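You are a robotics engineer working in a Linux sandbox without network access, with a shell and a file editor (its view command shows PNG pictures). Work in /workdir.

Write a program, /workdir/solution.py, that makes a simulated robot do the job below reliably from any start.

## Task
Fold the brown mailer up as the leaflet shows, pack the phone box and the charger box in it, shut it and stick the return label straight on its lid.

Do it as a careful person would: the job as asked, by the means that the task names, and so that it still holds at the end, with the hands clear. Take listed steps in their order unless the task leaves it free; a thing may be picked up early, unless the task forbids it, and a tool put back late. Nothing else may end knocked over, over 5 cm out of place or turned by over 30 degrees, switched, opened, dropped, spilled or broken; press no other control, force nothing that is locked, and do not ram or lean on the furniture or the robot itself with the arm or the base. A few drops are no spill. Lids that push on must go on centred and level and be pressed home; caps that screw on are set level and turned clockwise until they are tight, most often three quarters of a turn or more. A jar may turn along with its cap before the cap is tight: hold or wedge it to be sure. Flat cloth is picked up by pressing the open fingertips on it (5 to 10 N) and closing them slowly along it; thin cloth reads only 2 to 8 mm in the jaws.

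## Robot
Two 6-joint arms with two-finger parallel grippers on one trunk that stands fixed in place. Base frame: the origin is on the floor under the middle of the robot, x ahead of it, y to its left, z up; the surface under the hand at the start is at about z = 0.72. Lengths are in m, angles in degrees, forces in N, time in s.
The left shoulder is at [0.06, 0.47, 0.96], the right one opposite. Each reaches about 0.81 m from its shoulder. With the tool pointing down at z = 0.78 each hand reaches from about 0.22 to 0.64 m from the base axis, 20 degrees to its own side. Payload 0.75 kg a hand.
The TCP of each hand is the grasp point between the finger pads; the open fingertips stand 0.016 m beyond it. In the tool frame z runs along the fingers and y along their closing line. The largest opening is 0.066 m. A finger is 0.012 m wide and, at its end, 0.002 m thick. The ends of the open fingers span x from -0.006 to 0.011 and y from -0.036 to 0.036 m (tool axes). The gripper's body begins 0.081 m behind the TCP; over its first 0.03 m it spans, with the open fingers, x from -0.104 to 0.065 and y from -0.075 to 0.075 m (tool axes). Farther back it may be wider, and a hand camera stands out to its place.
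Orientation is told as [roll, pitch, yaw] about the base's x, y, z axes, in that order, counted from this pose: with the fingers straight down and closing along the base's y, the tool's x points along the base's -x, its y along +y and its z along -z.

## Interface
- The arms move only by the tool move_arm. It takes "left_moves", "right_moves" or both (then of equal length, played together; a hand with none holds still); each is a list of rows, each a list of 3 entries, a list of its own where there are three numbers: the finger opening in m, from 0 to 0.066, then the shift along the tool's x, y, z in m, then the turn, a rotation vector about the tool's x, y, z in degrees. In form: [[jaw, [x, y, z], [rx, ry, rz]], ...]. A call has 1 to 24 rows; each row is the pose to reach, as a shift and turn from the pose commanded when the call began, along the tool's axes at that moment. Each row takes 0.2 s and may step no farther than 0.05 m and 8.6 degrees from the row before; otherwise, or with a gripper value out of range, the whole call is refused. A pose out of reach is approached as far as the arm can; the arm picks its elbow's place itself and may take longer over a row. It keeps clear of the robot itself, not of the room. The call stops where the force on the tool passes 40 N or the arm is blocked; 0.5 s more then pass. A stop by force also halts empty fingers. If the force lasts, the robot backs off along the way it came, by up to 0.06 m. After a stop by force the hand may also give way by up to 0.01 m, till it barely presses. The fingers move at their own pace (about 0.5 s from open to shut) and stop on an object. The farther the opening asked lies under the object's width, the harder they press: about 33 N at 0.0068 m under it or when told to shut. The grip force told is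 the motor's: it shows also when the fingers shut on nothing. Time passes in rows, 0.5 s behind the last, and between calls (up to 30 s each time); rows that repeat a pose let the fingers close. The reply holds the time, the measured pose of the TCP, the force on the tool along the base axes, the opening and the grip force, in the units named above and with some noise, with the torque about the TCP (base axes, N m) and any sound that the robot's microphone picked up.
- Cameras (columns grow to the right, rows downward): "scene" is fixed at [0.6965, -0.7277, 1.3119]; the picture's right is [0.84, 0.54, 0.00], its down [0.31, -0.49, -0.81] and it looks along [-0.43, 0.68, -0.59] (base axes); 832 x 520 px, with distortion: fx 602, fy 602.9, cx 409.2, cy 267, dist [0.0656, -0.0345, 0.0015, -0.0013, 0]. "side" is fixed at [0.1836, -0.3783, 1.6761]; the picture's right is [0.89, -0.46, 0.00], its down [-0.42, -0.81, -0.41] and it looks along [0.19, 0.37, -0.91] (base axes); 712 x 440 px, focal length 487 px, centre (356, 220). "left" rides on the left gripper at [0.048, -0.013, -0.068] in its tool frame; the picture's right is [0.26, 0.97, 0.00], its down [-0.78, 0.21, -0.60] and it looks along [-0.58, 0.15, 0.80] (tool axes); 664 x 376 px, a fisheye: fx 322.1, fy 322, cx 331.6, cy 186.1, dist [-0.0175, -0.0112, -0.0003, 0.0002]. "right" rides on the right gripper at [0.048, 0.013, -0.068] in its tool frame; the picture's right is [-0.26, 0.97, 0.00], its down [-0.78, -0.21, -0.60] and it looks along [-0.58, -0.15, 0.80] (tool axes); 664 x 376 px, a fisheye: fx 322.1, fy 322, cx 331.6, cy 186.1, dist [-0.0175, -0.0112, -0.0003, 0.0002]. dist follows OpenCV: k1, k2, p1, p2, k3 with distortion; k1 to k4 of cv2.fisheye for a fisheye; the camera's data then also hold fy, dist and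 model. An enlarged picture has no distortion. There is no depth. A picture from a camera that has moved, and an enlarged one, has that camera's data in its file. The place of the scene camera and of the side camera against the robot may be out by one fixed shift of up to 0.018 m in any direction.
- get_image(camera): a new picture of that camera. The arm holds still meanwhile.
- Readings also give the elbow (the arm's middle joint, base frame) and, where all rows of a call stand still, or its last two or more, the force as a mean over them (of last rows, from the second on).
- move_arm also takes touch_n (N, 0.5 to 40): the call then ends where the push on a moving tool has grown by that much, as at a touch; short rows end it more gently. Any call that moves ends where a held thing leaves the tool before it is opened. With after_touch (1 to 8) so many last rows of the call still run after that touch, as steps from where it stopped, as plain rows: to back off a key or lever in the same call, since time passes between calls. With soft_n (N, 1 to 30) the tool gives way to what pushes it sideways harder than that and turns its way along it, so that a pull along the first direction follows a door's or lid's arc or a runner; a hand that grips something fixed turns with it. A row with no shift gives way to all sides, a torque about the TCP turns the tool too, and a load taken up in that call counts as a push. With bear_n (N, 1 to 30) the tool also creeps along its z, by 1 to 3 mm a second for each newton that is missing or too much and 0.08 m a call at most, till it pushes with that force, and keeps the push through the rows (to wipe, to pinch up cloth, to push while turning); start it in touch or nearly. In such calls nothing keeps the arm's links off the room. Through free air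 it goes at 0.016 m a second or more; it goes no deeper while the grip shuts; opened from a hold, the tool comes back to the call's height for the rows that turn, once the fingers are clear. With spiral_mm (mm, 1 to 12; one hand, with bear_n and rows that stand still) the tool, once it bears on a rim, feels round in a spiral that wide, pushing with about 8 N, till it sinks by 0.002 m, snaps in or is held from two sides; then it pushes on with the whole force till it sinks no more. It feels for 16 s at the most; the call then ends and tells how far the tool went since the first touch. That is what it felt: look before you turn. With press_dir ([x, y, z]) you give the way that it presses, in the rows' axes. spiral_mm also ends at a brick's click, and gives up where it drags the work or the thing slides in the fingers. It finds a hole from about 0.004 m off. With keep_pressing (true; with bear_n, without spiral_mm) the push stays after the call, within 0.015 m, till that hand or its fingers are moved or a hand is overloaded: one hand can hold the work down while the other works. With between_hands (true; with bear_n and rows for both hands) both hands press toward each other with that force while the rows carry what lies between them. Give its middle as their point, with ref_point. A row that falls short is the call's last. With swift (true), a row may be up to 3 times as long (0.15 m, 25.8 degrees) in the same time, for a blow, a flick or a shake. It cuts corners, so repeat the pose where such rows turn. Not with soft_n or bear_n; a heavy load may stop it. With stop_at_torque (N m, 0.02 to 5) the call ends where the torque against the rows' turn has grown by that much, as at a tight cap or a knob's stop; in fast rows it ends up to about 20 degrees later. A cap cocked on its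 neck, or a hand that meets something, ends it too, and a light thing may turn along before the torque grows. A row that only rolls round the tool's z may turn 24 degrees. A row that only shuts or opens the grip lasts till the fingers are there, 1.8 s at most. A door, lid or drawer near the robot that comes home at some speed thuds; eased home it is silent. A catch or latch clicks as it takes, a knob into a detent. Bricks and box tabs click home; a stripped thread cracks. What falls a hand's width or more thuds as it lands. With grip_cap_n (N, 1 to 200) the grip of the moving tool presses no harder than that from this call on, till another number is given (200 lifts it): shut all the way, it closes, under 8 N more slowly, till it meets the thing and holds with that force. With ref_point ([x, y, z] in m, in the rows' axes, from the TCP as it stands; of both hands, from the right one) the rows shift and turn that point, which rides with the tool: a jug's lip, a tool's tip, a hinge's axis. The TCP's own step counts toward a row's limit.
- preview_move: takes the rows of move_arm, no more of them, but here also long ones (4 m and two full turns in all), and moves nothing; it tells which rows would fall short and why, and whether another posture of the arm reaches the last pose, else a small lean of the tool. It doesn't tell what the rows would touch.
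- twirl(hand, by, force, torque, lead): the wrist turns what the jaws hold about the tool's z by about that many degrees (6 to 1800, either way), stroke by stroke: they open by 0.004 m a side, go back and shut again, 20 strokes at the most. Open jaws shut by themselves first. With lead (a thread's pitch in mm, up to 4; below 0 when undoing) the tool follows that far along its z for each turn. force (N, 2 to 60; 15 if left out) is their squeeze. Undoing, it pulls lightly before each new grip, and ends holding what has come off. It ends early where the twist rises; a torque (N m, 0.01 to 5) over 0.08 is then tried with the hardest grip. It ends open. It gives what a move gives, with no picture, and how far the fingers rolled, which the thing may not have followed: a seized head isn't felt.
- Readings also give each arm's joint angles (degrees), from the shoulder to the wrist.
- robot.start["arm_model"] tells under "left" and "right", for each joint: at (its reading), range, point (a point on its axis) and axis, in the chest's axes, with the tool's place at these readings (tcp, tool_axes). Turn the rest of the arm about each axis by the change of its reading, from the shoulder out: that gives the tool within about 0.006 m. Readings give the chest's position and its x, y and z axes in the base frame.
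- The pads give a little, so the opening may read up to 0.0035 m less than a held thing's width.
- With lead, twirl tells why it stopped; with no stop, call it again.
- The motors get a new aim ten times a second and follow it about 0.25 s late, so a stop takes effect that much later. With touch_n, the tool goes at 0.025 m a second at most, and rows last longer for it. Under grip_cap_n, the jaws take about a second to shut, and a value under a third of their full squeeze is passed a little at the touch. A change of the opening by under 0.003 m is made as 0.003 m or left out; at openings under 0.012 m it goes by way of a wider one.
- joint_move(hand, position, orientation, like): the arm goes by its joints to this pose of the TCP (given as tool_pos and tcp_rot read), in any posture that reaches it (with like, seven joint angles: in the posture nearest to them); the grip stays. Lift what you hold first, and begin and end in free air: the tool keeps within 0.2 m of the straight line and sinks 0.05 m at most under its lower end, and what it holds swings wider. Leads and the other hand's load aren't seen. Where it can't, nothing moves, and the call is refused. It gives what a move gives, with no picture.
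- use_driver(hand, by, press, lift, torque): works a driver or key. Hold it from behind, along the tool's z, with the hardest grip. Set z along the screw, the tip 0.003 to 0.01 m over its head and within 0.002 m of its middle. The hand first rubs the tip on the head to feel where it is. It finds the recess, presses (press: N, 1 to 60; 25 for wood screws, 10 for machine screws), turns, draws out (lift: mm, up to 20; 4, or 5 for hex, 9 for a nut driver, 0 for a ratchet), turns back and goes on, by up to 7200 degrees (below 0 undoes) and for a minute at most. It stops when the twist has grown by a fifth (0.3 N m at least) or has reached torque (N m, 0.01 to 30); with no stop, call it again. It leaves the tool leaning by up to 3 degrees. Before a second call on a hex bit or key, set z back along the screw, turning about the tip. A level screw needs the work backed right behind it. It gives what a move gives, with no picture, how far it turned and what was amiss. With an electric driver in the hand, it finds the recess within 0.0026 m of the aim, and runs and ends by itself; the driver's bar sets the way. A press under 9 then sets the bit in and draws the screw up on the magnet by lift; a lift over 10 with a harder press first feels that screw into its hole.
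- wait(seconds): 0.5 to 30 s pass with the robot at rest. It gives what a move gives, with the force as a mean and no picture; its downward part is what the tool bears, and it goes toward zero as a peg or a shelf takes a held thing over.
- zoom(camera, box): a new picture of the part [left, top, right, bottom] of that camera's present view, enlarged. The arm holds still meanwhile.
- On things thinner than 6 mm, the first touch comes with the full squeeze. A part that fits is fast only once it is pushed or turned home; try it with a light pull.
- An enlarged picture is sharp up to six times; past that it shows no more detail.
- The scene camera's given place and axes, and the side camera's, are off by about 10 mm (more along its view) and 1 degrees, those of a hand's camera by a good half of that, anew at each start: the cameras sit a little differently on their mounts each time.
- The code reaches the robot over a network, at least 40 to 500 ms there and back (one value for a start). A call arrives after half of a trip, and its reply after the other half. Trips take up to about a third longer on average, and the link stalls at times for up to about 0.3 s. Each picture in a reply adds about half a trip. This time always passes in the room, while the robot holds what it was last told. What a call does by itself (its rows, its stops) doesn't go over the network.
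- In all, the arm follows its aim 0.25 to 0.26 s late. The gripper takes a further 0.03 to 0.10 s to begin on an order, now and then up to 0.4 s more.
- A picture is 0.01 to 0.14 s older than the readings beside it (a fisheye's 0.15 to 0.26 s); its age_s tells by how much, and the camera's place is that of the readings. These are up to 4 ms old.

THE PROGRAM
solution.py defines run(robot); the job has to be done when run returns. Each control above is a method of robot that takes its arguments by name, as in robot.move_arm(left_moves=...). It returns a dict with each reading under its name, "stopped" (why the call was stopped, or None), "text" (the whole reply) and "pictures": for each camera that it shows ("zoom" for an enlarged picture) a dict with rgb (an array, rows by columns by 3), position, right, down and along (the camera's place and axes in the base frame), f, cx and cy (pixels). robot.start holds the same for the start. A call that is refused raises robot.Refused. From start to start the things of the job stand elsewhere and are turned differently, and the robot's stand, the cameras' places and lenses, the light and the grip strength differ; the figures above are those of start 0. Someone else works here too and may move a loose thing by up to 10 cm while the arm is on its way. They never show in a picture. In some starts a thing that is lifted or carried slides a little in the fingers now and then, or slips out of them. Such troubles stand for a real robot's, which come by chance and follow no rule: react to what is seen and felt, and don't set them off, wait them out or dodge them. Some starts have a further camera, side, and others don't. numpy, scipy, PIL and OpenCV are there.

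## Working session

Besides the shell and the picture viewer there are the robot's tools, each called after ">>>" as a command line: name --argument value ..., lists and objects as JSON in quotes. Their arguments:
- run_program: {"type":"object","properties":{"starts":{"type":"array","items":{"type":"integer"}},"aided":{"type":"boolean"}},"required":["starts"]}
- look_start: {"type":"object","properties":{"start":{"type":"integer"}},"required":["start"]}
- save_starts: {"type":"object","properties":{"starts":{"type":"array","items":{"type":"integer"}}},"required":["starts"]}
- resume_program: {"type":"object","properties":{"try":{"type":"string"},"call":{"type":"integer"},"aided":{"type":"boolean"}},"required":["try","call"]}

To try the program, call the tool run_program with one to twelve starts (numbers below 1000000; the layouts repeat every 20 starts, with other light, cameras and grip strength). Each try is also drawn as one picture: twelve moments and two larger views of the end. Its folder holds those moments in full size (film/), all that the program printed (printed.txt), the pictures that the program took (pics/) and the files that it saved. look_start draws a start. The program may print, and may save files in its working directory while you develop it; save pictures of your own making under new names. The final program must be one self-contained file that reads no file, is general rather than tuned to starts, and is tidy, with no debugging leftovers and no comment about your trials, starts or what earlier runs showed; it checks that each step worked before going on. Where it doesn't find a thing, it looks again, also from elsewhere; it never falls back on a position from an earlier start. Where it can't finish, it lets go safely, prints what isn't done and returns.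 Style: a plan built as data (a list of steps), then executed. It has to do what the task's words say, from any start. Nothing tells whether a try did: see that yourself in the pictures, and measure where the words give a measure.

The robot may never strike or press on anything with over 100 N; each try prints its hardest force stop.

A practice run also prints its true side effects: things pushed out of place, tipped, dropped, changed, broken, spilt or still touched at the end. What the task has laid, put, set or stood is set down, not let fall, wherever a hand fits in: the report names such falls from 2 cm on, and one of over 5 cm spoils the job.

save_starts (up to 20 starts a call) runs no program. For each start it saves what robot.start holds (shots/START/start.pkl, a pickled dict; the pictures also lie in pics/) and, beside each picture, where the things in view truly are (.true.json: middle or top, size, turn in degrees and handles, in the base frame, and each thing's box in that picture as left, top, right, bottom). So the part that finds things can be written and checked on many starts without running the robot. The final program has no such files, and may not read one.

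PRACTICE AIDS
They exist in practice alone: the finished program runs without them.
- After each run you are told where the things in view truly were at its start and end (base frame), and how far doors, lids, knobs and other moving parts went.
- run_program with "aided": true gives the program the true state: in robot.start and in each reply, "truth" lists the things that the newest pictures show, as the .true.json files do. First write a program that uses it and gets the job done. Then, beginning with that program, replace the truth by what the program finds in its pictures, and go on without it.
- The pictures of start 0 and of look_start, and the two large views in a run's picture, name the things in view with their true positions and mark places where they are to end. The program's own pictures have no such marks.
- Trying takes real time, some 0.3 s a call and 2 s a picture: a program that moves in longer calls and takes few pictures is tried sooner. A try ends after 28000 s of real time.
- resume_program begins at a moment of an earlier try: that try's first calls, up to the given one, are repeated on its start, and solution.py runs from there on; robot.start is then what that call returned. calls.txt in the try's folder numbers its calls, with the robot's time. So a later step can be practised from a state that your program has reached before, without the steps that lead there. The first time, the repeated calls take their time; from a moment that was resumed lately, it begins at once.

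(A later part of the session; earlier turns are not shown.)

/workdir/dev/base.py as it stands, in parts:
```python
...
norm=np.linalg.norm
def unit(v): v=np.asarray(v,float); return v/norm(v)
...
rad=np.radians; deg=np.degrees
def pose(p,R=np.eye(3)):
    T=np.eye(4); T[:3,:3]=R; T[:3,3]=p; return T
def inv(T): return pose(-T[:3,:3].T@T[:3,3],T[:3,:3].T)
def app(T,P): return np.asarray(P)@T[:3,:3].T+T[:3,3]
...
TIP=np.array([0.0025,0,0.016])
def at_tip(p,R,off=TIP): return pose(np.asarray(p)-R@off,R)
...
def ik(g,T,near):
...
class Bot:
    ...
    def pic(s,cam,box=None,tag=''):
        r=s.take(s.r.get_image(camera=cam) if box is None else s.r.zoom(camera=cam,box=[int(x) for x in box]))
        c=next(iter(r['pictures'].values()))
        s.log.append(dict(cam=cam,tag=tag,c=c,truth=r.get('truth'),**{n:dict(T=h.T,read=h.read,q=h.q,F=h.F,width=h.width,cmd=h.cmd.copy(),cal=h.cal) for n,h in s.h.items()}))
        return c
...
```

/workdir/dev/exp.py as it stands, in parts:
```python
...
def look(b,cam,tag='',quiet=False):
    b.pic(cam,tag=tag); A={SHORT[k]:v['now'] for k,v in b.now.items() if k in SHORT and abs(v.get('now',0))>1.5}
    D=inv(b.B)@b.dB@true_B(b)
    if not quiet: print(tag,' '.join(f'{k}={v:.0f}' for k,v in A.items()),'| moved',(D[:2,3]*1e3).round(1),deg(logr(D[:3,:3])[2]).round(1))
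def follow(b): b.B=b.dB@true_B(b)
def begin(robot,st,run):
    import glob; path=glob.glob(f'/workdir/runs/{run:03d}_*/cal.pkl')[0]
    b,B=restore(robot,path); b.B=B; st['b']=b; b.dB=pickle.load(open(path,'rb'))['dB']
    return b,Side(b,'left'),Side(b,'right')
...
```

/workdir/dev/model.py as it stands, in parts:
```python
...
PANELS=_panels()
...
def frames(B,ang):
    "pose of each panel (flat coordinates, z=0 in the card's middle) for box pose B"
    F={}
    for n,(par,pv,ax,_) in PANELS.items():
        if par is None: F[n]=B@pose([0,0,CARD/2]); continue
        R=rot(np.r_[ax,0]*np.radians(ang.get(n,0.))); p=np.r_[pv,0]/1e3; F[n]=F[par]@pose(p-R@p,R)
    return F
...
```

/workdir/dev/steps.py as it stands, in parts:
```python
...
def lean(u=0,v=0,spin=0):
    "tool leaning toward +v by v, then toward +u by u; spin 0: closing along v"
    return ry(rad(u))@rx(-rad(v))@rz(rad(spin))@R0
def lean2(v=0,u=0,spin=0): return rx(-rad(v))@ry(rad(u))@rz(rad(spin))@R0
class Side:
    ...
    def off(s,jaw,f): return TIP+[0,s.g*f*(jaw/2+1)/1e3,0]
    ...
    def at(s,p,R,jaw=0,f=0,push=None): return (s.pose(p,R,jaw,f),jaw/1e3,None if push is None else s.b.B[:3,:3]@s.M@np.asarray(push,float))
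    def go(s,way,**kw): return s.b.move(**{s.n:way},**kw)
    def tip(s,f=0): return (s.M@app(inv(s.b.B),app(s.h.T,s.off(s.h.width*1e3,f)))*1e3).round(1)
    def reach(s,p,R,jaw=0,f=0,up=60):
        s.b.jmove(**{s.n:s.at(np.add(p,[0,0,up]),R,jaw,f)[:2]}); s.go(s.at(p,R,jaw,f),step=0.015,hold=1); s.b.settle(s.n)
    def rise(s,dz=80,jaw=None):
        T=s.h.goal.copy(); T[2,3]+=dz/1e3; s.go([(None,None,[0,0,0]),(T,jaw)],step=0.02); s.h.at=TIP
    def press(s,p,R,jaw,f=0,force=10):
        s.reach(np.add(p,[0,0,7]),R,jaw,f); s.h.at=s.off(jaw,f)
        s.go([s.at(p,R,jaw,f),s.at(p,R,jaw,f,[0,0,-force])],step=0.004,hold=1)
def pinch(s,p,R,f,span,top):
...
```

```bash
cd /workdir/dev; cat exp.py steps.py e5.py e6.py util.py mk.sh
```

```text
def restore(robot,path):
    b=Bot(robot); d=pickle.load(open(path,'rb'))
    for n,h in b.h.items(): h.cal=d['cal'][n]; h.goal=h.T
    return b,d['B']
def ang(b,*names): return {n:b.truth[n]['now'] for n in(names or b.now) if 'now' in b.truth.get(n,{}) and(names or abs(b.truth[n]['now'])>1)}
def zoomat(b,p,r,tag='',cam='scene'):
    sc=b.cams[cam]; u=project(sc,p); k=r*sc['f']/norm(p-sc['position']); H,W=sc['rgb'].shape[:2]
    return b.pic(cam,[max(0,u[0]-k*1.6),max(0,u[1]-k),min(W,u[0]+k*1.6),min(H,u[1]+k)],tag)
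def tipmm(b,n,B,off=TIP): return (app(inv(B),app(b.h[n].T,off))*1e3).round(1)
def guard(f):
    def run(robot):
        st={}
        try: f(robot,st)
        except Exception as e:
            import traceback; print(traceback.format_exc()[-700:])
        if 'b' in st: st['b'].save()
    return run
import json
def true_B(b):
    T=b.now; c0=CENT
    A={SHORT[k]:v['now'] for k,v in b.truth.items() if k in SHORT and 'now' in v}; F=frames(np.eye(4),A)
    ks=[k for k in T if k in SHORT and abs(T[k]['centre'][2]-0.7215)<0.002]
    P=np.array([[0,0]]+[app(F[SHORT[k]],np.r_[c0[SHORT[k]],0]/1e3)[:2] for k in ks]); Q=np.array([b.truth['brown mailer']['centre'][:2]]+[T[k]['centre'][:2] for k in ks])
    f=lambda x:np.r_[(P@rz(x[2])[:2,:2].T+x[:2]-Q).ravel(),0.05*(x[2]-rad(b.truth['brown mailer']['yaw']+90))]
    x=least_squares(f,[0,0,0]).x; return pose([x[0],x[1],TABLE],rz(x[2]))
SHORT={'front wall':'front','back wall':'back','lid':'lid','tuck flap':'tuck'}
CENT={'front':(-85.6,0),'back':(85.9,0),'lid':(170.2,0),'tuck':(251.5,0)}
for w,s,g in(('left','L',1),('right','R',-1)):
    for a,k,c in(('front ear','front_ear',(-84.5,119.5)),('back ear','back_ear',(84.5,119.5)),('lid wing','wing',(171.5,109)),('outer wall','outer',(0,127.7)),('wall top','top',(0,160.7)),('inner wall','inner',(0,192.7))):
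        SHORT[w+' '+a]=k+s; CENT[k+s]=(c[0],c[1]*g)
def look(b,cam,tag='',quiet=False):
    b.pic(cam,tag=tag); A={SHORT[k]:v['now'] for k,v in b.now.items() if k in SHORT and abs(v.get('now',0))>1.5}
    D=inv(b.B)@b.dB@true_B(b)
    if not quiet: print(tag,' '.join(f'{k}={v:.0f}' for k,v in A.items()),'| moved',(D[:2,3]*1e3).round(1),deg(logr(D[:3,:3])[2]).round(1))
def follow(b): b.B=b.dB@true_B(b)
def begin(robot,st,run):
    import glob; path=glob.glob(f'/workdir/runs/{run:03d}_*/cal.pkl')[0]
    b,B=restore(robot,path); b.B=B; st['b']=b; b.dB=pickle.load(open(path,'rb'))['dB']
    return b,Side(b,'left'),Side(b,'right')
def checkpoint(b):
    pickle.dump(dict(B=b.B,dB=b.dB,cal={n:h.cal for n,h in b.h.items()}),open('cal.pkl','wb')); b.r.wait(seconds=0.5)
MIRROR=np.diag([1.,-1,1])
def lean(u=0,v=0,spin=0):
    "tool leaning toward +v by v, then toward +u by u; spin 0: closing along v"
    return ry(rad(u))@rx(-rad(v))@rz(rad(spin))@R0
def lean2(v=0,u=0,spin=0): return rx(-rad(v))@ry(rad(u))@rz(rad(spin))@R0
class Side:
    "left-hand box coordinates in mm, mirrored for the right hand"
    def __init__(s,b,name): s.b=b; s.n=name; s.h=b.h[name]; s.g=SIDE[name]; s.M=MIRROR if s.g<0 else np.eye(3)
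    def off(s,jaw,f): return TIP+[0,s.g*f*(jaw/2+1)/1e3,0]
    def pose(s,p,R,jaw=0,f=0): return s.b.B@at_tip(s.M@np.asarray(p,float)/1e3,s.M@R@s.M,s.off(jaw,f))
    def at(s,p,R,jaw=0,f=0,push=None): return (s.pose(p,R,jaw,f),jaw/1e3,None if push is None else s.b.B[:3,:3]@s.M@np.asarray(push,float))
    def go(s,way,**kw): return s.b.move(**{s.n:way},**kw)
    def tip(s,f=0): return (s.M@app(inv(s.b.B),app(s.h.T,s.off(s.h.width*1e3,f)))*1e3).round(1)
    def reach(s,p,R,jaw=0,f=0,up=60):
        s.b.jmove(**{s.n:s.at(np.add(p,[0,0,up]),R,jaw,f)[:2]}); s.go(s.at(p,R,jaw,f),step=0.015,hold=1); s.b.settle(s.n)
    def rise(s,dz=80,jaw=None):
        T=s.h.goal.copy(); T[2,3]+=dz/1e3; s.go([(None,None,[0,0,0]),(T,jaw)],step=0.02); s.h.at=TIP
    def press(s,p,R,jaw,f=0,force=10):
        s.reach(np.add(p,[0,0,7]),R,jaw,f); s.h.at=s.off(jaw,f)
        s.go([s.at(p,R,jaw,f),s.at(p,R,jaw,f,[0,0,-force])],step=0.004,hold=1)
def pinch(s,p,R,f,span,top):
    "finger f presses at p, the other takes the flap's edge; R(a): tool turned by a about p"
    s.press(p,R(-1.6),66,f,force=9); print('land',s.tip(f),s.tip(-f))
    s.h.jaw=(span-5)/1e3; s.go(s.pose(p,R(-1.6),span,f),hold=3,grip_cap_n=5); print('pinch',s.h.width,s.h.grip,s.tip(f),s.tip(-f))
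    for a in(-0.5,0.5,2):
        s.go(s.pose(p,R(a),span,f),turn=0.2); print(a,s.h.width,s.h.grip,s.tip(f),s.tip(-f))
    J=s.h.width*1e3
    for a in(6,15,30,top):
        w=J-6*(a/50)**2; s.h.jaw=(w-4)/1e3; s.go([s.pose(p,R(a),w,f)],turn=2,hold=0); look(s.b,s.n,f'{a} {s.h.width} {s.h.grip} {s.tip(f)}')
    s.go(s.at(np.add(p,[0,0,2]),R(top),w,f,[0,0,0])[::2]+(None,) if 0 else (s.pose(np.add(p,[0,0,2]),R(top),w,f),None,[0,0,0]),hold=1)
    s.h.jaw=s.h.width; s.go(s.at(np.add(p,[0,0,6]),R(top),66,f),step=0.003,hold=2)
def drag(s,goal,spot=(70,40),R=lean2(20,0,-90)):
    b=s.b; p=(*spot,4.5); s.press(p,R,60,0,force=10); B0=b.B; way=[]
    for t in np.linspace(0,1,6)[1:]:
        b.B=blend(B0,goal,t); way.append(s.pose(p,R))
    s.go(way,step=0.01,turn=2.5,hold=2); b.settle(s.n); s.rise(80)
def trial(s,p,R,f,span,a0,force,cap,names,d):
    b=s.b
    def rep(t): b.pic(s.n,tag=t); print(t,s.h.width,s.h.grip,s.tip(f)[[0,2]],s.tip(-f)[[0,2]],[b.truth[n]['now'] for n in names])
    s.press(p,R(a0),66,f,force=force); p=np.add(p,d)
    s.h.jaw=(span-6)/1e3; s.go(s.pose(p,R(a0),span,f),hold=3,grip_cap_n=cap); rep('shut')
    for a in(1,4,7,10,14,20,28,36):
        s.h.jaw=s.h.width-0.005
        s.go(s.pose(p,R(a),span,f),turn=1.5); rep(str(a))
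        if s.h.grip<1.5: break
    ok=s.h.grip>1.5
    if not ok: s.rise(30,0.066); look(b,s.n); follow(b)
    return ok
@guard
def run(robot,st):
    b,L,R=begin(robot,st,25)
    if trial(L,(-51,45,3),lambda a:lean(a,0,-90),1,62.5,-2.8,14,9,['front wall'],(1.5,0,0)): return
    if trial(L,(-46,0,3),lambda a:lean(a,15,-90),1,58,-2.8,14,9,['front wall'],(1.5,0,0)): return
@guard
def run(robot,st):
    b=Bot(robot); st['b']=b; b.B=survey(b); L,R=Side(b,'left'),Side(b,'right')
    x,y,a=json.load(open('/workdir/poses.json'))['16']; b.dB=b.B@inv(pose([x,y,TABLE],rz(a)))
    drag(L,pose([0.37,0.04,b.B[2,3]])); look(b,'left','dragged'); follow(b); print(b.B[:3,3])
    b.move(left=pose([0.33,0.3,1.0],R0))
    pickle.dump(dict(B=b.B,dB=b.dB,cal={n:h.cal for n,h in b.h.items()}),open('cal.pkl','wb')); robot.wait(seconds=0.5)
import glob,pickle,cv2,numpy as np,sys
def rundir(k=None):
    ds=sorted(glob.glob('/workdir/runs/*'))
    return ds[-1] if k is None else [d for d in ds if int(d.split('/')[-1].split('_')[0])==k][0]
def load(k=None): return pickle.load(open(glob.glob(rundir(k)+'/**/log.pkl',recursive=True)[0],'rb'))
def sheet(ims,cols,w,name='t',gamma=0.75,labels=None):
    h=int(w*max(i.shape[0]/i.shape[1] for i in ims)); out=np.zeros((h*((len(ims)+cols-1)//cols),w*cols,3),np.uint8)
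    for i,im in enumerate(ims):
        im=cv2.resize(im,(w,int(w*im.shape[0]/im.shape[1])),interpolation=cv2.INTER_AREA); im=np.ascontiguousarray((255*(im/255.)**gamma).astype(np.uint8)[...,::-1])
        cv2.putText(im,str(labels[i] if labels else i),(4,18),0,0.55,(0,255,255),2)
        out[i//cols*h:i//cols*h+im.shape[0],i%cols*w:i%cols*w+w]=im[:h]
    cv2.imwrite(f'/workdir/pics/{name}.png',out)
if __name__=='__main__':
    L=load(int(sys.argv[1]) if int(sys.argv[1])>0 else None); sel=eval(sys.argv[4]) if len(sys.argv)>4 else range(len(L))
    sel=[i for i in sel if i<len(L)]
    sheet([L[i]['c']['rgb'] for i in sel],int(sys.argv[2]),int(sys.argv[3]),labels=[f"{i} {L[i]['tag']}" for i in sel]); print(len(L))
#!/bin/bash
cd /workdir/dev; cat "$@" > ../solution.py; python3 -m py_compile ../solution.py
```

View /workdir/pics/leaf.png

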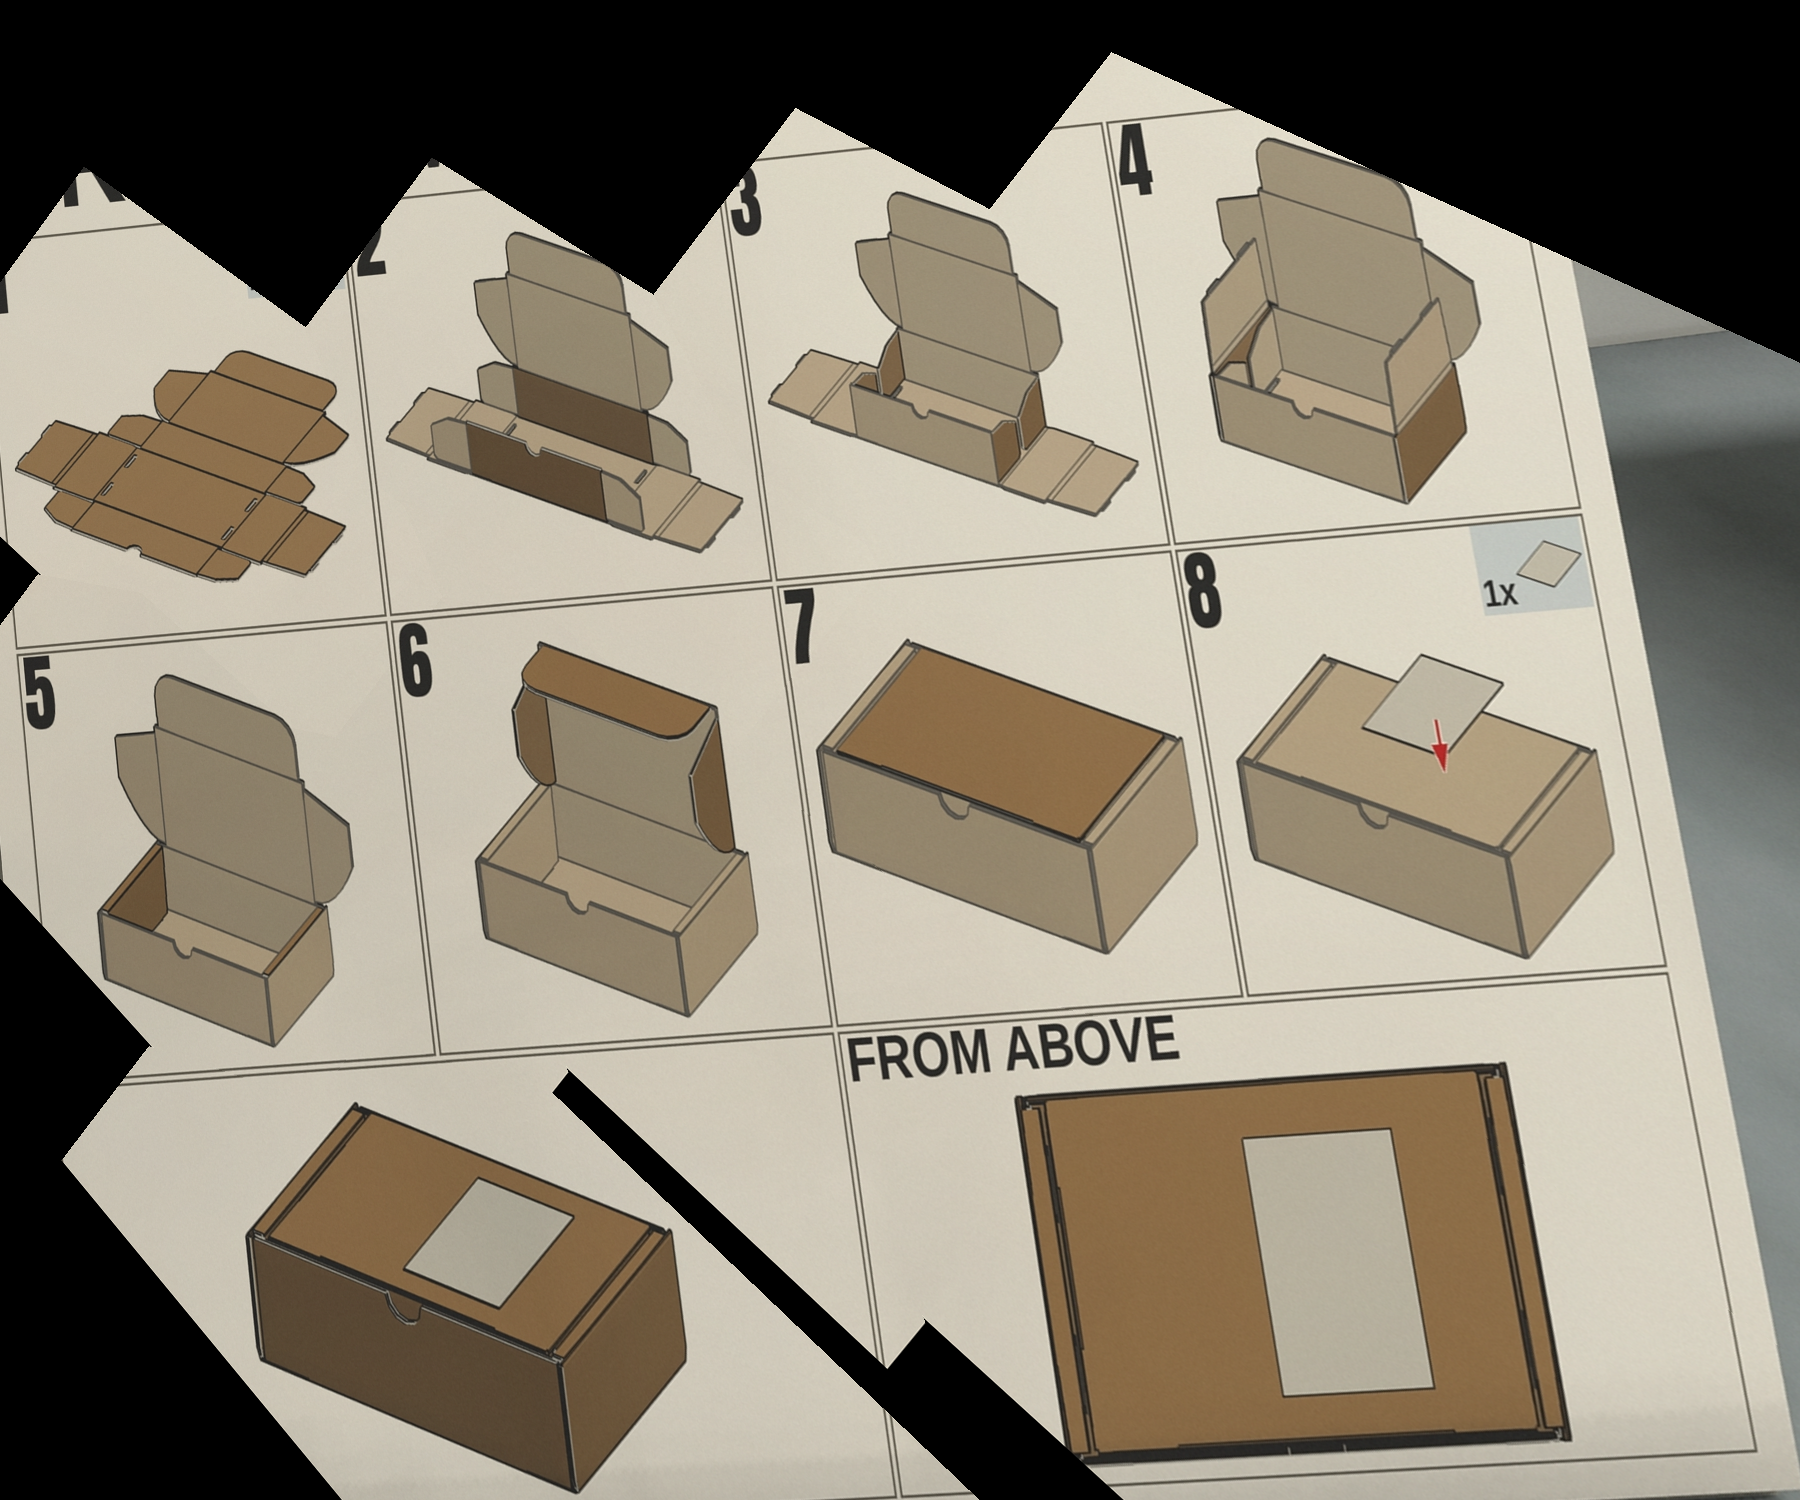

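View /workdir/start0/pics/000_scene.png

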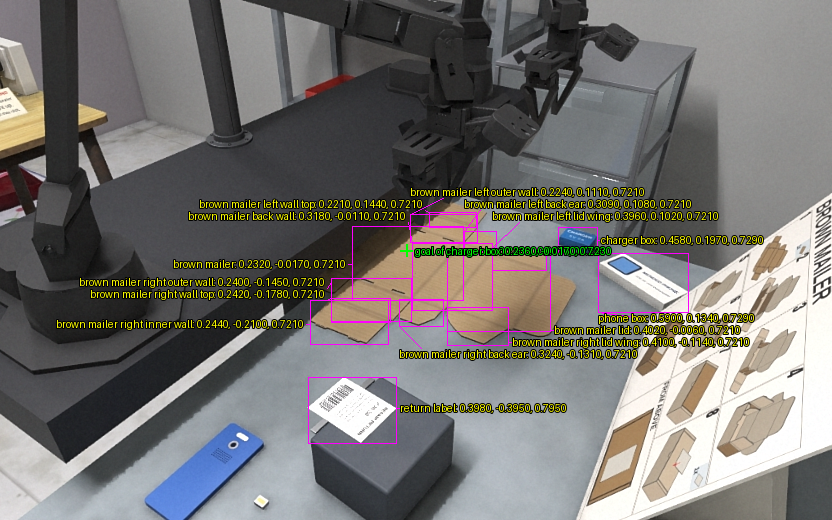

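```bash
cd /workdir; cat dev/lay.py; cat shots/0/pics/000_scene.true.json | head -c 5000; ls runs | tail -5
```

```text
exec(open('base.py').read()); exec(open('model.py').read()); exec(open('calib.py').read())
import json,glob
def layout(s):
    d={}
    for f in glob.glob(f'/workdir/shots/{s}/pics/*.true.json'):
        for t in json.load(open(f))['things']: d[t['name']]=t
    x,y,a=json.load(open('/workdir/poses.json'))[str(s)]
    d['B']=pose([x,y,TABLE],rz(a))
    l=d['return label']
    if 'label feeder' not in d:
        a=rad(l['yaw']+90); d['label feeder']=dict(centre=np.array(l['centre'])+[0.043*np.cos(a),0.043*np.sin(a),-0.038],size=[0.12,0.118,0.075],yaw=l['yaw'])
    return d
def rect(t): return app(pose(t['centre'],rz(rad(t['yaw']))),np.array([[1,1,0],[1,-1,0],[-1,-1,0],[-1,1,0]])*np.array(t['size'])/2)
if __name__=='__main__':
    out=[]
    for s in range(20):
        d=layout(s); st=pickle.load(open(f'/workdir/shots/{s}/start.pkl','rb')); c=st['pictures'].get('side',st['pictures']['scene'])
        g=0.0025; gx=np.arange(0.8,0.05,-g); gy=np.arange(0.5,-0.5,-g)
        im,ok=overhead(c,gx=gx,gy=gy); im=np.ascontiguousarray(np.uint8(im*ok[...,None])[...,::-1])
        px=lambda P:np.int32(np.c_[(0.5-P[:,1])/g,(0.8-P[:,0])/g])
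        for p in PANELS.values(): cv2.polylines(im,[px(app(d['B'],np.c_[np.array(p[3])/1e3,np.zeros(len(p[3]))]))],True,(0,120,255),1)
        for n,col in(('phone box',(255,0,0)),('charger box',(255,0,0)),('return label',(0,255,0)),('label feeder',(0,0,255))): cv2.polylines(im,[px(rect(d[n]))],True,col,1)
        cv2.polylines(im,[px(np.array([[0.165,-.5],[0.165,.5]]))],False,(0,255,255),1)
        cv2.putText(im,str(s),(4,20),0,0.7,(0,255,255),2); out.append(im)
    cv2.imwrite('/workdir/pics/t.png',np.vstack([np.hstack(out[i:i+5]) for i in range(0,20,5)]))
{"time_s": 0.0, "things": [{"name": "brown mailer", "centre": [0.232, -0.017, 0.721], "size": [0.196, 0.113, 0.003], "yaw": -86.0, "tilt": 0, "foot_top_z": [0.72, 0.723], "box": [352, 226, 463, 300]}, {"name": "phone box", "centre": [0.59, 0.134, 0.729], "size": [0.132, 0.058, 0.018], "yaw": -25.0, "tilt": 0, "foot_top_z": [0.72, 0.738], "box": [598, 253, 688, 312]}, {"name": "brown mailer inside", "top": [0.236, -0.017, 0.723], "size": [0.152, 0.086], "yaw": -86.0}, {"name": "charger box", "centre": [0.458, 0.197, 0.729], "size": [0.056, 0.04, 0.018], "yaw": -1.0, "tilt": 0, "foot_top_z": [0.72, 0.738], "box": [558, 227, 597, 254]}, {"name": "return label", "centre": [0.398, -0.395, 0.795], "size": [0.06, 0.08, 0.0], "yaw": -94.0, "tilt": 0, "foot_top_z": [0.795, 0.796], "box": [308, 377, 396, 443]}, {"name": "brown mailer right back ear", "centre": [0.324, -0.131, 0.721], "handles": [[0.321, -0.151, 0.721]], "moves": "turns", "axis": [-1.0, -0.06, 0.0], "pivot": [0.324, -0.106, 0.721], "now": 0.0, "shut_open": [90.0, 0.0], "box": [399, 299, 443, 326]}, {"name": "brown mailer right lid wing", "centre": [0.41, -0.114, 0.721], "handles": [[0.423, -0.134, 0.721]], "moves": "turns", "axis": [-1.0, -0.06, 0.0], "pivot":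 [0.406, -0.093, 0.721], "now": 0.0, "shut_open": [90.0, 0.0], "box": [447, 307, 508, 345]}, {"name": "brown mailer left lid wing", "centre": [0.396, 0.102, 0.721], "handles": [[0.406, 0.123, 0.721]], "moves": "turns", "axis": [1.0, 0.06, 0.0], "pivot": [0.395, 0.081, 0.721], "now": 0.0, "shut_open": [90.0, 0.0], "box": [492, 248, 546, 270]}, {"name": "brown mailer left back ear", "centre": [0.309, 0.108, 0.721], "handles": [[0.303, 0.127, 0.721]], "moves": "turns", "axis": [1.0, 0.06, 0.0], "pivot": [0.312, 0.083, 0.721], "now": 0.0, "shut_open": [90.0, 0.0], "box": [464, 231, 496, 251]}, {"name": "brown mailer right wall top", "centre": [0.242, -0.178, 0.721], "moves": "turns", "axis": [-1.0, -0.06, 0.0], "pivot": [0.242, -0.174, 0.721], "now": 0.0, "shut_open": [90.0, 0.0], "box": [331, 298, 390, 322]}, {"name": "brown mailer right inner wall", "centre": [0.244, -0.21, 0.721], "handles": [[0.246, -0.231, 0.721]], "moves": "turns", "axis": [-1.0, -0.06, 0.0], "pivot": [0.242, -0.181, 0.721], "now": 0.0, "shut_open": [90.0, 0.0], "box": [310, 300, 388, 344]}, {"name": "brown mailer right outer wall", "centre": [0.24, -0.145, 0.721], "moves": "turns", "axis": [-1.0, -0.06, 0.0], "pivot": [0.238, -0.115, 0.721], "now": -0.0, "shut_open": [90.0, 0.0], "box": [331, 278, 411, 321]}, {"name": "brown mailer lid", "centre": [0.402, -0.006, 0.721], "moves": "turns", "axis": [0.06, -1.0, 0.0], "pivot": [0.347, -0.01, 0.721], "now": -0.0, "shut_open": [90.0, 0.0], "box": [447, 254, 550, 331]}, {"name": "brown mailer back wall", "centre": [0.318, -0.011, 0.721], "moves": "turns", "axis": [0.06, -1.0, 0.0], "pivot": [0.288, -0.013, 0.721], "now": -0.0, "shut_open": [90.0, 0.0], "box": [412, 243, 492, 310]}, {"name": "brown mailer left wall top", "centre": [0.221, 0.144, 0.721], "moves":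 "turns", "axis": [1.0, 0.06, 0.0], "pivot": [0.222, 0.14, 0.721], "now": 0.0, "shut_open": [90.0, 0.0], "box": [429, 212, 476, 227]}, {"name": "brown mailer left outer wall", "centre": [0.224, 0.111, 0.721], "moves": "turns", "axis": [1.0, 0.06, 0.0], "pivot": [0.225, 0.081, 0.721], "now": -0.0, "shut_open": [90.0, 0.0], "box": [410, 214, 477, 242]}]}022_start19
023_start19
024_start16
025_start16
026_start16
```

```bash
cd /workdir/dev; cat > chk.py <<'E'
"offline clearance check of strokes given in left-side box coordinates"
exec(open('base.py').read()); exec(open('model.py').read()); exec(open('steps.py').read()); exec(open('paths.py').read())
def slab(lo,hi,n=5.):
    "points on the frustum between rectangles (x0,x1,y0,y1,d)"
    lo,hi=np.array(lo,float),np.array(hi,float); out=[]
    for t in np.linspace(0,1,int(abs(hi[4]-lo[4])/n)+2):
        x0,x1,y0,y1,d=lo+t*(hi-lo); X,Y=np.meshgrid(np.linspace(x0,x1,int((x1-x0)/n)+2),np.linspace(y0,y1,int(abs(y1-y0)/n)+2))
        k=np.ones(X.shape,bool)
        if 0<t<1: k[1:-1,1:-1]=False
        out.append(np.c_[X[k],Y[k],np.full(k.sum(),16-d)])
    return np.vstack(out)
FING=np.vstack([slab((-2.5,7.5,0,2,0),(-9,14,1.5,11.5,25),1.5),slab((-9,14,1.5,11.5,25),(-22,25,4.5,31,75),3),slab((-22,25,4.5,31,75),(-22,25,6,41,97),4)])
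BODY={'rail':slab((-20,20,-62,62,95),(-20,20,-62,62,115),4),'motor':slab((-32,32,-32,32,115),(-32,32,-32,32,240)),'d405':slab((-110,-60,-22,22,110),(-110,-25,-22,22,155),4),'eye':slab((35,65,-30,5,82),(25,65,-30,5,115),4)}
def parts(jaw): return dict(BODY,**{'f+':FING+[0,jaw/2,0],'f-':(FING+[0,jaw/2,0])*[1,-1,1]})
def poly_dist(P,poly):
    a=np.array(poly,float); b=np.roll(a,-1,0); d=b-a; w=P[:,None,:2]-a; t=np.clip((w*d).sum(2)/(d*d).sum(1),0,1); e=norm(w-t[...,None]*d,axis=2).min(1)
    c=((a[:,1]>P[:,None,1])!=(b[:,1]>P[:,None,1]))&(P[:,None,0]<a[:,0]+w[...,1]*d[:,0]/np.where(d[:,1]==0,1e-9,d[:,1]))
    ins=c.sum(1)%2==1; z=np.abs(P[:,2])-1.4
    return np.where(ins,np.where(z<1,-np.minimum(e,9)*(z<0.6)+z*(z>=0.6),z),np.hypot(e,np.maximum(z,0)))
def tool_T(p,R,jaw,f): return at_tip(np.array(p)/1e3,R,TIP+[0,f*(jaw/2+1)/1e3,0])
def check(way,X=0.335,Y=0.0,lim=6,skip=(),other=None,q=None):
    B=pose([X,Y,TABLE])
    for p,R,jaw,f,ang in way:
        T=tool_T(p,R,jaw,f); F=frames(np.eye(4),ang); msg=[]
        if q is None:
            q=ik(1,B@T,np.array([0.9,0.5,1.5,0,1.,0]))[0]
            if q[4]<0: q[3:]=[q[3]-np.pi*np.sign(q[3]),-q[4],q[5]-np.pi*np.sign(q[5])]
        q,bad=ik(1,B@T,q); pl=1e9
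        for n,P in parts(jaw).items():
            W=app(T,P/1e3)
            if W[:,2].min()*1e3<lim and n[0]!='f' or W[:,2].min()<-0.0005: msg.append(f'{n}/table {W[:,2].min()*1e3:.0f}')
            pl=min(pl,np.hypot(np.maximum(W[:,0]+X-0.178,0),np.maximum(W[:,2]-0.135,0)).min()*1e3)
            for k in PANELS:
                if (n,k) in skip: continue
                L=app(inv(F[k]),W)*1e3; L=L[abs(L[:,2])<lim+2]
                if len(L):
                    d=poly_dist(L,PANELS[k][3]).min()
                    if d<lim: msg.append(f'{n}/{k} {d:.0f}')
        if pl<8: msg.append(f'PLATFORM {pl:.0f}')
        print(np.round(p).astype(int),'q',deg(q[1:]).round().astype(int),'BAD' if bad>0 else '',' '.join(f'{k}={v:.0f}' for k,v in ang.items() if k in check.show),'|',', '.join(msg))
check.show=('back','front')
E
cat > paths.py <<'E'
def tool(a,c):
    "orientation with the fingers pointing against a and closing along c"
    z=-unit(a); y=unit(c-z*(z@c)); return np.c_[np.cross(y,z),y,z]
def panel_frame(name,ang): F=frames(np.eye(4),ang)[name]; return F[:3,:3],lambda p:app(F,np.array(p)/1e3)*1e3
def fork_back():
    way=[]; R=lean2(60)
    for v,e in((150,12),(125,20),(100,30)): way.append(((100,v,1.2),R,66,1,{'back_earL':e}))
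    for th,eps,beta,v,jaw,e in((10,29,5,97,66,30),(25,24,17,94,60,28),(45,15,30,90,50,20),(65,7,37,86,40,15),(85,0,40,84,32,12),(105,-4,40,84,28,12)):
        ang={'back':th,'back_earL':e}; W,at=panel_frame('back',ang); e,b=rad(eps),rad(beta)
        way.append((at((100,v,-2.5)),W@tool([np.sin(b)*np.cos(e),np.cos(b)*np.cos(e),np.sin(e)],np.array([0,0,-1.])),jaw,1,ang))
    return way
def shovel_front():
    way=[]; R=lean2(60)
    for v,e in((150,12),(125,20),(100,30)): way.append(((-100,v,1.2),R,66,1,{'front_earL':e,'back':86}))
    for th,t,v,e in((10,60,97,30),(25,60,96,30),(45,60,95,30),(65,60,93,28),(90,58,90,20),(115,50,85,10),(140,42,82,8),(160,35,80,3)):
        ang={'front':th,'front_earL':e,'back':86}; W,at=panel_frame('front',ang)
        way.append((at((-100,v,-2.5-4*np.sin(rad(th)))),lean2(t),66,1,ang))
    return way
E
python3 -c "
exec(open('chk.py').read())
check(fork_back()); print(); check(shovel_front())"
```

```text
[100 150   1] q [ 47 104  93  54 -56]   | 
[100 125   1] q [ 48 101  94  52 -54]   | f+/back_earL 5
[100 100   1] q [ 49  98  95  50 -52]   | f+/back 5, f+/back_earL -9
[100  97   6] q [ 48 100  98  50 -65]  back=10 | f+/back 1, f+/back_earL -0
[97 94 18] q [ 48 100  92  54 -79]  back=25 | f+/back -3, f+/back_earL -8
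[89 90 30] q [ 46  98  83  55 -93]  back=45 | f+/back -8, f+/back_earL -9, f+/wingL 1
[77 86 40] q [  43  101   81   50 -108]  back=65 | f+/back -9, f+/lid 4, f+/back_earL -5, f+/wingL -8
[63 84 45] q [  39  108   87   42 -128]  back=85 | rail/wingL 6, f+/back -9, f+/lid 2, f+/back_earL 1, f+/wingL 1
[48 84 44] q [  36  117  110   35 -162]  back=105 | rail/wingL 6, f+/back -9, f+/lid 2, f+/back_earL 1, f+/wingL 2

[-100  150    1] q [ 38 142 130  60 -90]  back=86 | PLATFORM 0
[-100  125    1] q [ 38 138 133  58 -87]  back=86 | f+/front_earL 5, PLATFORM 0
[-100  100    1] q [ 39 135 136  55 -85]  back=86 | f+/front 5, f+/front_earL -9, PLATFORM 0
[-100   97    6] q [ 38 135 136  55 -84]  front=10 back=86 | f+/front 2, f+/front_earL 1, PLATFORM 0
[-98  96  16] q [ 36 135 134  53 -82]  front=25 back=86 | f+/front 1, f+/front_earL -9, PLATFORM 0
[-91  95  28] q [ 33 135 132  51 -79]  front=45 back=86 | f+/front -0, f+/front_earL -9, PLATFORM 3
[-80  93  38] q [ 31 133 128  50 -76]  front=65 back=86 | f+/front -2, f+/front_earL -9
[-63  90  45] q [ 30 130 123  45 -70]  front=90 back=86 | f+/front -5, f+/front_earL -9
[-44  85  43] q [ 29 123 110  34 -55]  front=115 back=86 | d405/wingL 5, f+/front -9, f+/front_earL -5
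[-26  82  33] q [ 31 116  91  27 -35]  front=140 back=86 | d405/wingL -8, f+/front -9, f+/front_earL 3
[-17  80  20] q [ 33 110  70  24 -14]  front=160 back=86 | d405/wingL -9, f+/front -9
```

```bash
cd /workdir/dev; python3 - <<'E'
s=open('steps.py').read()
i=s.index('def pinch'); j=s.index('def drag')
s=s[:i]+'''def pinch(s,u,edge,top,span=61):
    "the inner finger bears on the card while the outer one picks the edge at v=edge up"
    p=np.array([u,edge-span-1,2.8]); R=lambda a:lean(0,-a)
    s.press(p,R(-2.4),66,-1,force=9)
    s.h.jaw=(span-5)/1e3; s.go(s.pose(p,R(-2.4),span,-1),hold=3,grip_cap_n=7); print('pinch',s.h.width,s.h.grip,s.tip(-1),s.tip(1))
    w=s.h.width*1e3
    s.go([(s.pose(p,R(a),w-5*(a/50)**2,-1),(w-5*(a/50)**2-5)/1e3) for a in(0,3,7,12,18,24,30,36,42) if a<=top],turn=8,hold=1)
    print('  up',s.h.width,s.h.grip,s.tip(-1),s.tip(1))
    T=s.h.goal.copy(); T[2,3]+=0.002; s.go((T,None,[0,0,0]),hold=1)
    s.h.jaw=s.h.width; s.rise(8,0.066); s.rise(40)
'''+s[j:]
open('steps.py','w').write(s)
E
cat > e7.py <<'E'
@guard
def run(robot,st):
    b,L,R=begin(robot,st,25)
    pinch(L,85,146.5,30); look(b,'left','pinched'); follow(b)
    R.press((-5,15,2.8),lean2(25,0,90),60,0,force=12)
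    way=[x[:4] for x in fork_back()]
    L.reach(np.add(way[0][0],[0,0,3]),*way[0][1:],up=40); print(L.tip(1)); L.h.at=L.off(66,1)
    for w in way:
        L.go(L.at(*w),step=0.008,turn=5,hold=1); look(b,'left',f'{np.round(w[0])} {L.tip(1)} F{L.h.F}')
        if abs(w[0][1]-97)<4: b.pic('scene',[150,100,650,420])
    b.pic('scene')
E
./mk.sh base.py model.py calib.py exp.py steps.py paths.py e7.py
```

```text
(no output)
```

>>> resume_program --try "025_start16" --call 42 --aided true

```text
start 16: the program ran to its end; ended at 147 s after 43 calls; force stops 0; side effects: pa box is still touched; pa box left back ear is still touched; picture: runs/027_start16/film.png
truly, at the start (base frame, m): brown mailer middle [0.332, 0.109, 0.721], turned -75.0 degrees; phone box middle [0.606, 0.345, 0.729], turned 110.0 degrees; brown mailer inside top [0.336, 0.11, 0.723], turned -75.0 degrees; charger box middle [0.371, 0.387, 0.729], turned 49.0 degrees; return label middle [0.522, -0.174, 0.795], turned -90.0 degrees; brown mailer right outer wall middle [0.364, -0.015, 0.721], turned to -0.0 degrees (shut 90.0, open 0.0); brown mailer right wall top middle [0.373, -0.046, 0.721], turned to 0.0 degrees (shut 90.0, open 0.0); brown mailer right inner wall middle [0.381, -0.078, 0.721], turned to 0.0 degrees (shut 90.0, open 0.0); brown mailer right front ear middle [0.28, -0.028, 0.721], turned to -0.0 degrees (shut 90.0, open 0.0); brown mailer right back ear middle [0.444, 0.015, 0.721], turned to 0.0 degrees (shut 90.0, open 0.0); brown mailer front wall middle [0.249, 0.088, 0.721], turned to 0.0 degrees (shut 90.0, open 0.0); brown mailer left inner wall middle [0.283, 0.296, 0.721], turned to 0.0 degrees (shut 90.0, open 0.0); brown mailer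 back wall middle [0.415, 0.131, 0.721], turned to -0.0 degrees (shut 90.0, open 0.0); brown mailer left wall top middle [0.291, 0.265, 0.721], turned to 0.0 degrees (shut 90.0, open 0.0); brown mailer left outer wall middle [0.3, 0.233, 0.721], turned to -0.0 degrees (shut 90.0, open 0.0); brown mailer left back ear middle [0.384, 0.247, 0.721], turned to 0.0 degrees (shut 90.0, open 0.0)
truly, at the end (base frame, m): brown mailer middle [0.38, 0.038, 0.721], turned -84.0 degrees; phone box middle [0.606, 0.345, 0.729], turned 110.0 degrees; brown mailer inside top [0.384, 0.038, 0.723], turned -84.0 degrees; charger box middle [0.371, 0.387, 0.729], turned 49.0 degrees; return label middle [0.522, -0.174, 0.795], turned -90.0 degrees; brown mailer left back ear middle [0.419, 0.156, 0.753], turned to 40.2 degrees (shut 90.0, open 0.0); brown mailer left lid wing middle [0.464, 0.156, 0.829], turned to 0.3 degrees (shut 90.0, open 0.0); brown mailer left outer wall middle [0.367, 0.165, 0.722], turned to 0.0 degrees (shut 90.0, open 0.0); brown mailer back wall middle [0.446, 0.044, 0.749], turned to 70.0 degrees (shut 90.0, open 0.0); brown mailer left wall top middle [0.363, 0.198, 0.722], turned to -0.0 degrees (shut 90.0, open 0.0); brown mailer front wall middle [0.294, 0.029, 0.722], turned to 0.8 degrees (shut 90.0, open 0.0); brown mailer right outer wall middle [0.393, -0.09, 0.722], turned to 0.1 degrees (shut 90.0, open 0.0); brown mailer left inner wall middle [0.36, 0.23, 0.722], turned to -0.0 degrees (shut 90.0, open 0.0); brown mailer right back ear middle [0.458, -0.075, 0.748], turned to 0.1 degrees (shut 90.0, open 0.0); brown mailer right front ear middle [0.308, -0.09, 0.722], turned to 0.0 degrees (shut 90.0, open 0.0); brown mailer lid middle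 [0.475, 0.047, 0.828], turned to -0.5 degrees (shut 90.0, open 0.0)
truly, parts that move: brown mailer right outer wall turns from 90 (shut) to 0 (open) degrees: -0 at the start, -0 to 0.1 on the way, 0.1 at the end; brown mailer right wall top turns from 90 (shut) to 0 (open) degrees: 0 at the start, -0.1 to 0 on the way, -0.1 at the end; brown mailer right inner wall turns from 90 (shut) to 0 (open) degrees: 0 at the start, 0 to 0 on the way, -0 at the end; brown mailer right front ear turns from 90 (shut) to 0 (open) degrees: -0 at the start, -0 to -0 on the way, 0 at the end; brown mailer right back ear turns from 90 (shut) to 0 (open) degrees: 0 at the start, 0 to 0.2 on the way, 0.1 at the end; brown mailer front wall turns from 90 (shut) to 0 (open) degrees: 0 at the start, 0 to 0.8 on the way, 0.8 at the end; brown mailer left inner wall turns from 90 (shut) to 0 (open) degrees: 0 at the start, 0 to 0 on the way, -0 at the end; brown mailer back wall turns from 90 (shut) to 0 (open) degrees: -0 at the start, -0 to 70 on the way, 70 at the end
pinch 0.0607 9.4 [85.6 85.3  3.6] [ 86.7 148.    1.3]
  up 0.0575 4.1 [86.6 85.1  4.6] [ 86.3 137.2  33.3]
pinched back_earL=14 | moved [ 1.9 -5.8] 0.7
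[ 99.9 149.    5.4]
[100. 150.   1.] [ 99.2 149.    2.2] F[-3.4  1.4  3.1] back_earL=14 | moved [0.4 0.3] 0.0
[100. 125.   1.] [ 98.3 123.2   2.6] F[-3.7  2.1  2.9] back_earL=14 | moved [0.4 0.3] 0.0
[100. 100.   1.] [100.8 103.    2. ] F[-5.8  4.3  4.8] back_earL=23 | moved [0.4 0.3] 0.0
[100.  97.   6.] [100.9 101.6   4.6] F[ 4.9  0.5 -5.6] back_earL=28 back=2 | moved [0.4 0.2] 0.0
[97. 94. 18.] [ 98.8 101.3  11.7] F[-0.6  2.5 -6.7] back_earL=33 back=10 | moved [0.3 0.1] -0.2
[89. 90. 30.] [ 96.9 102.1  20.6] F[ 4.7  3.1 -9.9] back_earL=39 back=21 | moved [ 0.3 -0.1] -0.2
[77. 86. 40.] [ 90.  102.1  31.6] F[ 8.6  3.7 -9.5] back_earL=48 back=37 | moved [ 0.3 -0.1] -0.2
[63. 84. 45.] [ 81.2 102.4  39.5] F[ 9.2  3.3 -7.2] back_earL=46 back=53 | moved [ 0.2 -0.2] -0.1
[48. 84. 44.] [ 71.  102.1  43.9] F[ 7.6  6.7 -0.3] back_earL=40 back=70 | moved [ 0.1 -0.4] -0.2
```

```bash
cd /workdir/dev; python3 util.py 27 3 600 "[3,6,8,10,12,13]"; ls ../runs/027_start16/film | head -20
```

```text
14
00_81s.png
01_87s.png
02_93s.png
03_99s.png
04_107s.png
05_118s.png
06_118s.png
07_125s.png
08_132s.png
09_139s.png
10_147s.png
11_147s.png
```

View /workdir/pics/t.png

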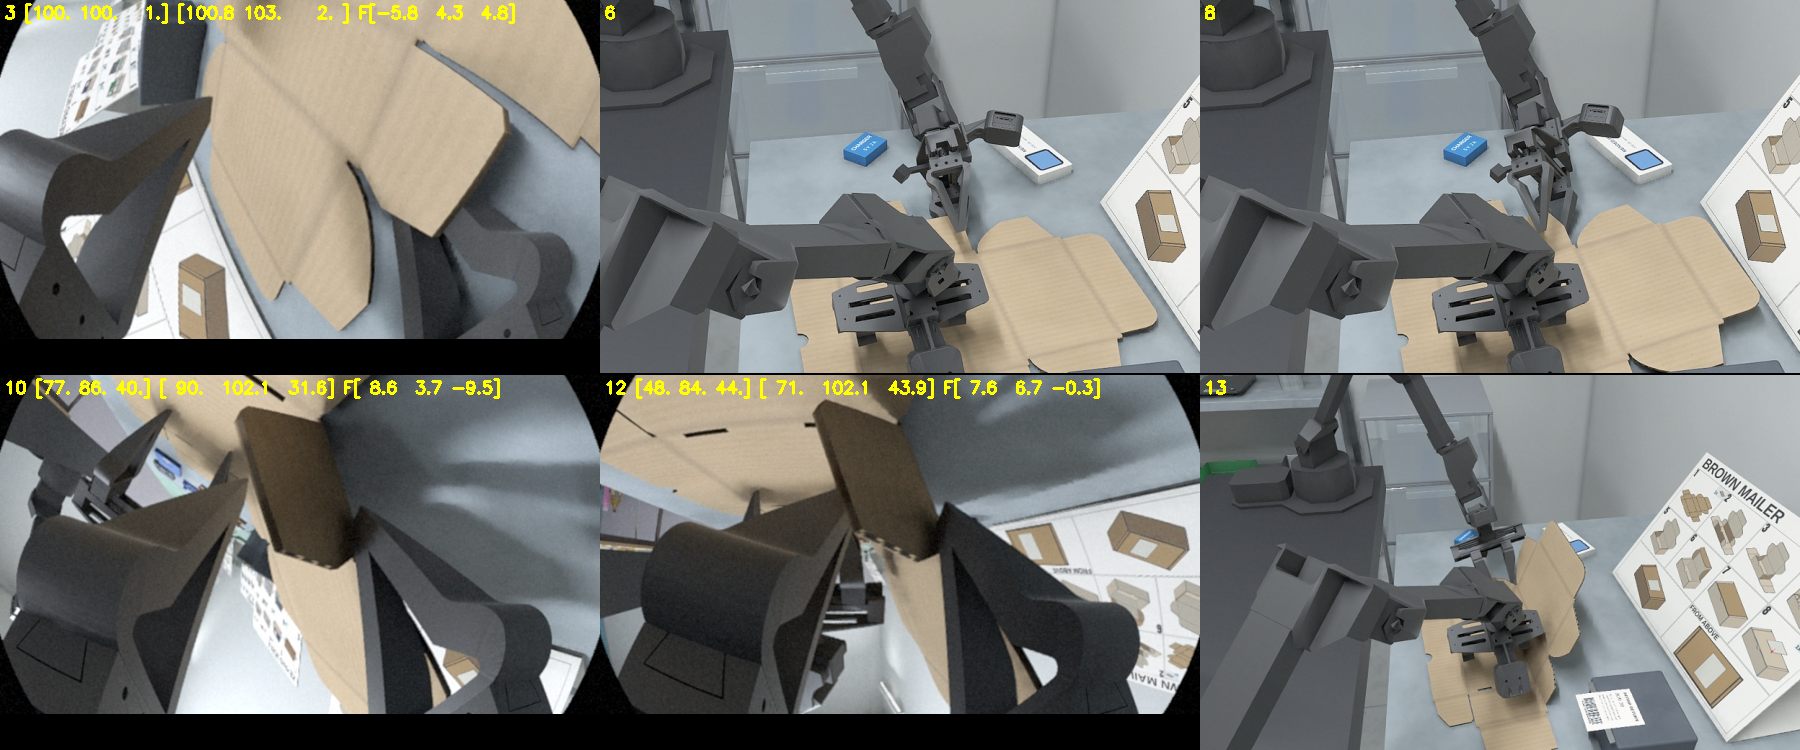

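```bash
cd /workdir/dev; cat >> paths.py <<'E'
def ear_grip(th,e,beta=35,at=(90,120),jaw=3,wall='back'):
    ang={wall:th,wall+'_earL':e}; W,loc=panel_frame(wall+'_earL',ang); b=rad(beta); g=1 if wall=='back' else -1
    return loc((g*at[0],at[1],-2.4)),W@tool([g*np.sin(b),np.cos(b),0],np.array([0,0,-1.])),jaw,1,ang
E
python3 -c "
exec(open('chk.py').read())
sk=[(f,'back_earL') for f in('f+','f-')]
for beta in(20,30,40):
  print(beta); check([ear_grip(th,e,beta,at=(85,118)) for th,e in((0,40),(20,36),(45,25),(70,12),(90,0),(105,-5),(120,-12),(135,-20))],skip=sk,Y=0.04)
check([ear_grip(0,30,30,at=(85,118),jaw=j) for j in (66,30,3)],skip=sk,Y=0.04)"
```

```text
20
[ 85 114  14] q [ 52  88  61  65 -29]  back=0 | 
[ 79 115  22] q [ 44 103  74  52 -57]  back=20 | 
[ 71 117  27] q [  43  115   99   52 -105]  back=45 | 
[ 64 118  29] q [  46  117  106   62 -142]  back=70 | eye/innerL 4
[ 59 118  30] q [  49  115  102   66 -163]  back=90 | eye/table -1, eye/innerL -8
[ 53 118  30] q [  48  117  103   65 -180] BAD back=105 | eye/table -6, eye/innerL -6
[ 48 117  30] q [  46  118  103   62 -195] BAD back=120 | eye/table -3, eye/innerL -1
[ 44 116  29] q [  43  120  103   57 -210] BAD back=135 | 
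30
[ 85 114  14] q [ 59  76  55  77 -23]  back=0 | 
[ 79 115  22] q [ 48  93  61  60 -45]  back=20 | 
[ 71 117  27] q [ 42 108  80  51 -88]  back=45 | 
[ 64 118  29] q [  42  115   95   53 -129]  back=70 | 
[ 59 118  30] q [  43  116   98   55 -156]  back=90 | 
[ 53 118  30] q [  42  120  104   53 -177] BAD back=105 | 
[ 48 117  30] q [  40  123  109   51 -196] BAD back=120 | 
[ 44 116  29] q [  38  126  115   47 -216] BAD back=135 | 
40
[ 85 114  14] q [ 66  61  51  90 -17]  back=0 | 
[ 79 115  22] q [ 53  82  52  71 -36]  back=20 | 
[ 71 117  27] q [ 43 100  64  54 -71]  back=45 | 
[ 64 118  29] q [  39  111   80   47 -113]  back=70 | 
[ 59 118  30] q [  38  116   90   44 -145]  back=90 | 
[ 53 118  30] q [  36  122  104   41 -171]  back=105 | 
[ 48 117  30] q [  35  126  116   40 -197] BAD back=120 | 
[ 44 116  29] q [  34  129  131   38 -224] BAD back=135 | 
[ 85 116  11] q [ 59  76  62  81 -30]  back=0 | 
[ 85 116  11] q [ 61  76  62  81 -32]  back=0 | 
[ 85 116  11] q [ 62  76  62  81 -33]  back=0 | rail/table -5
```

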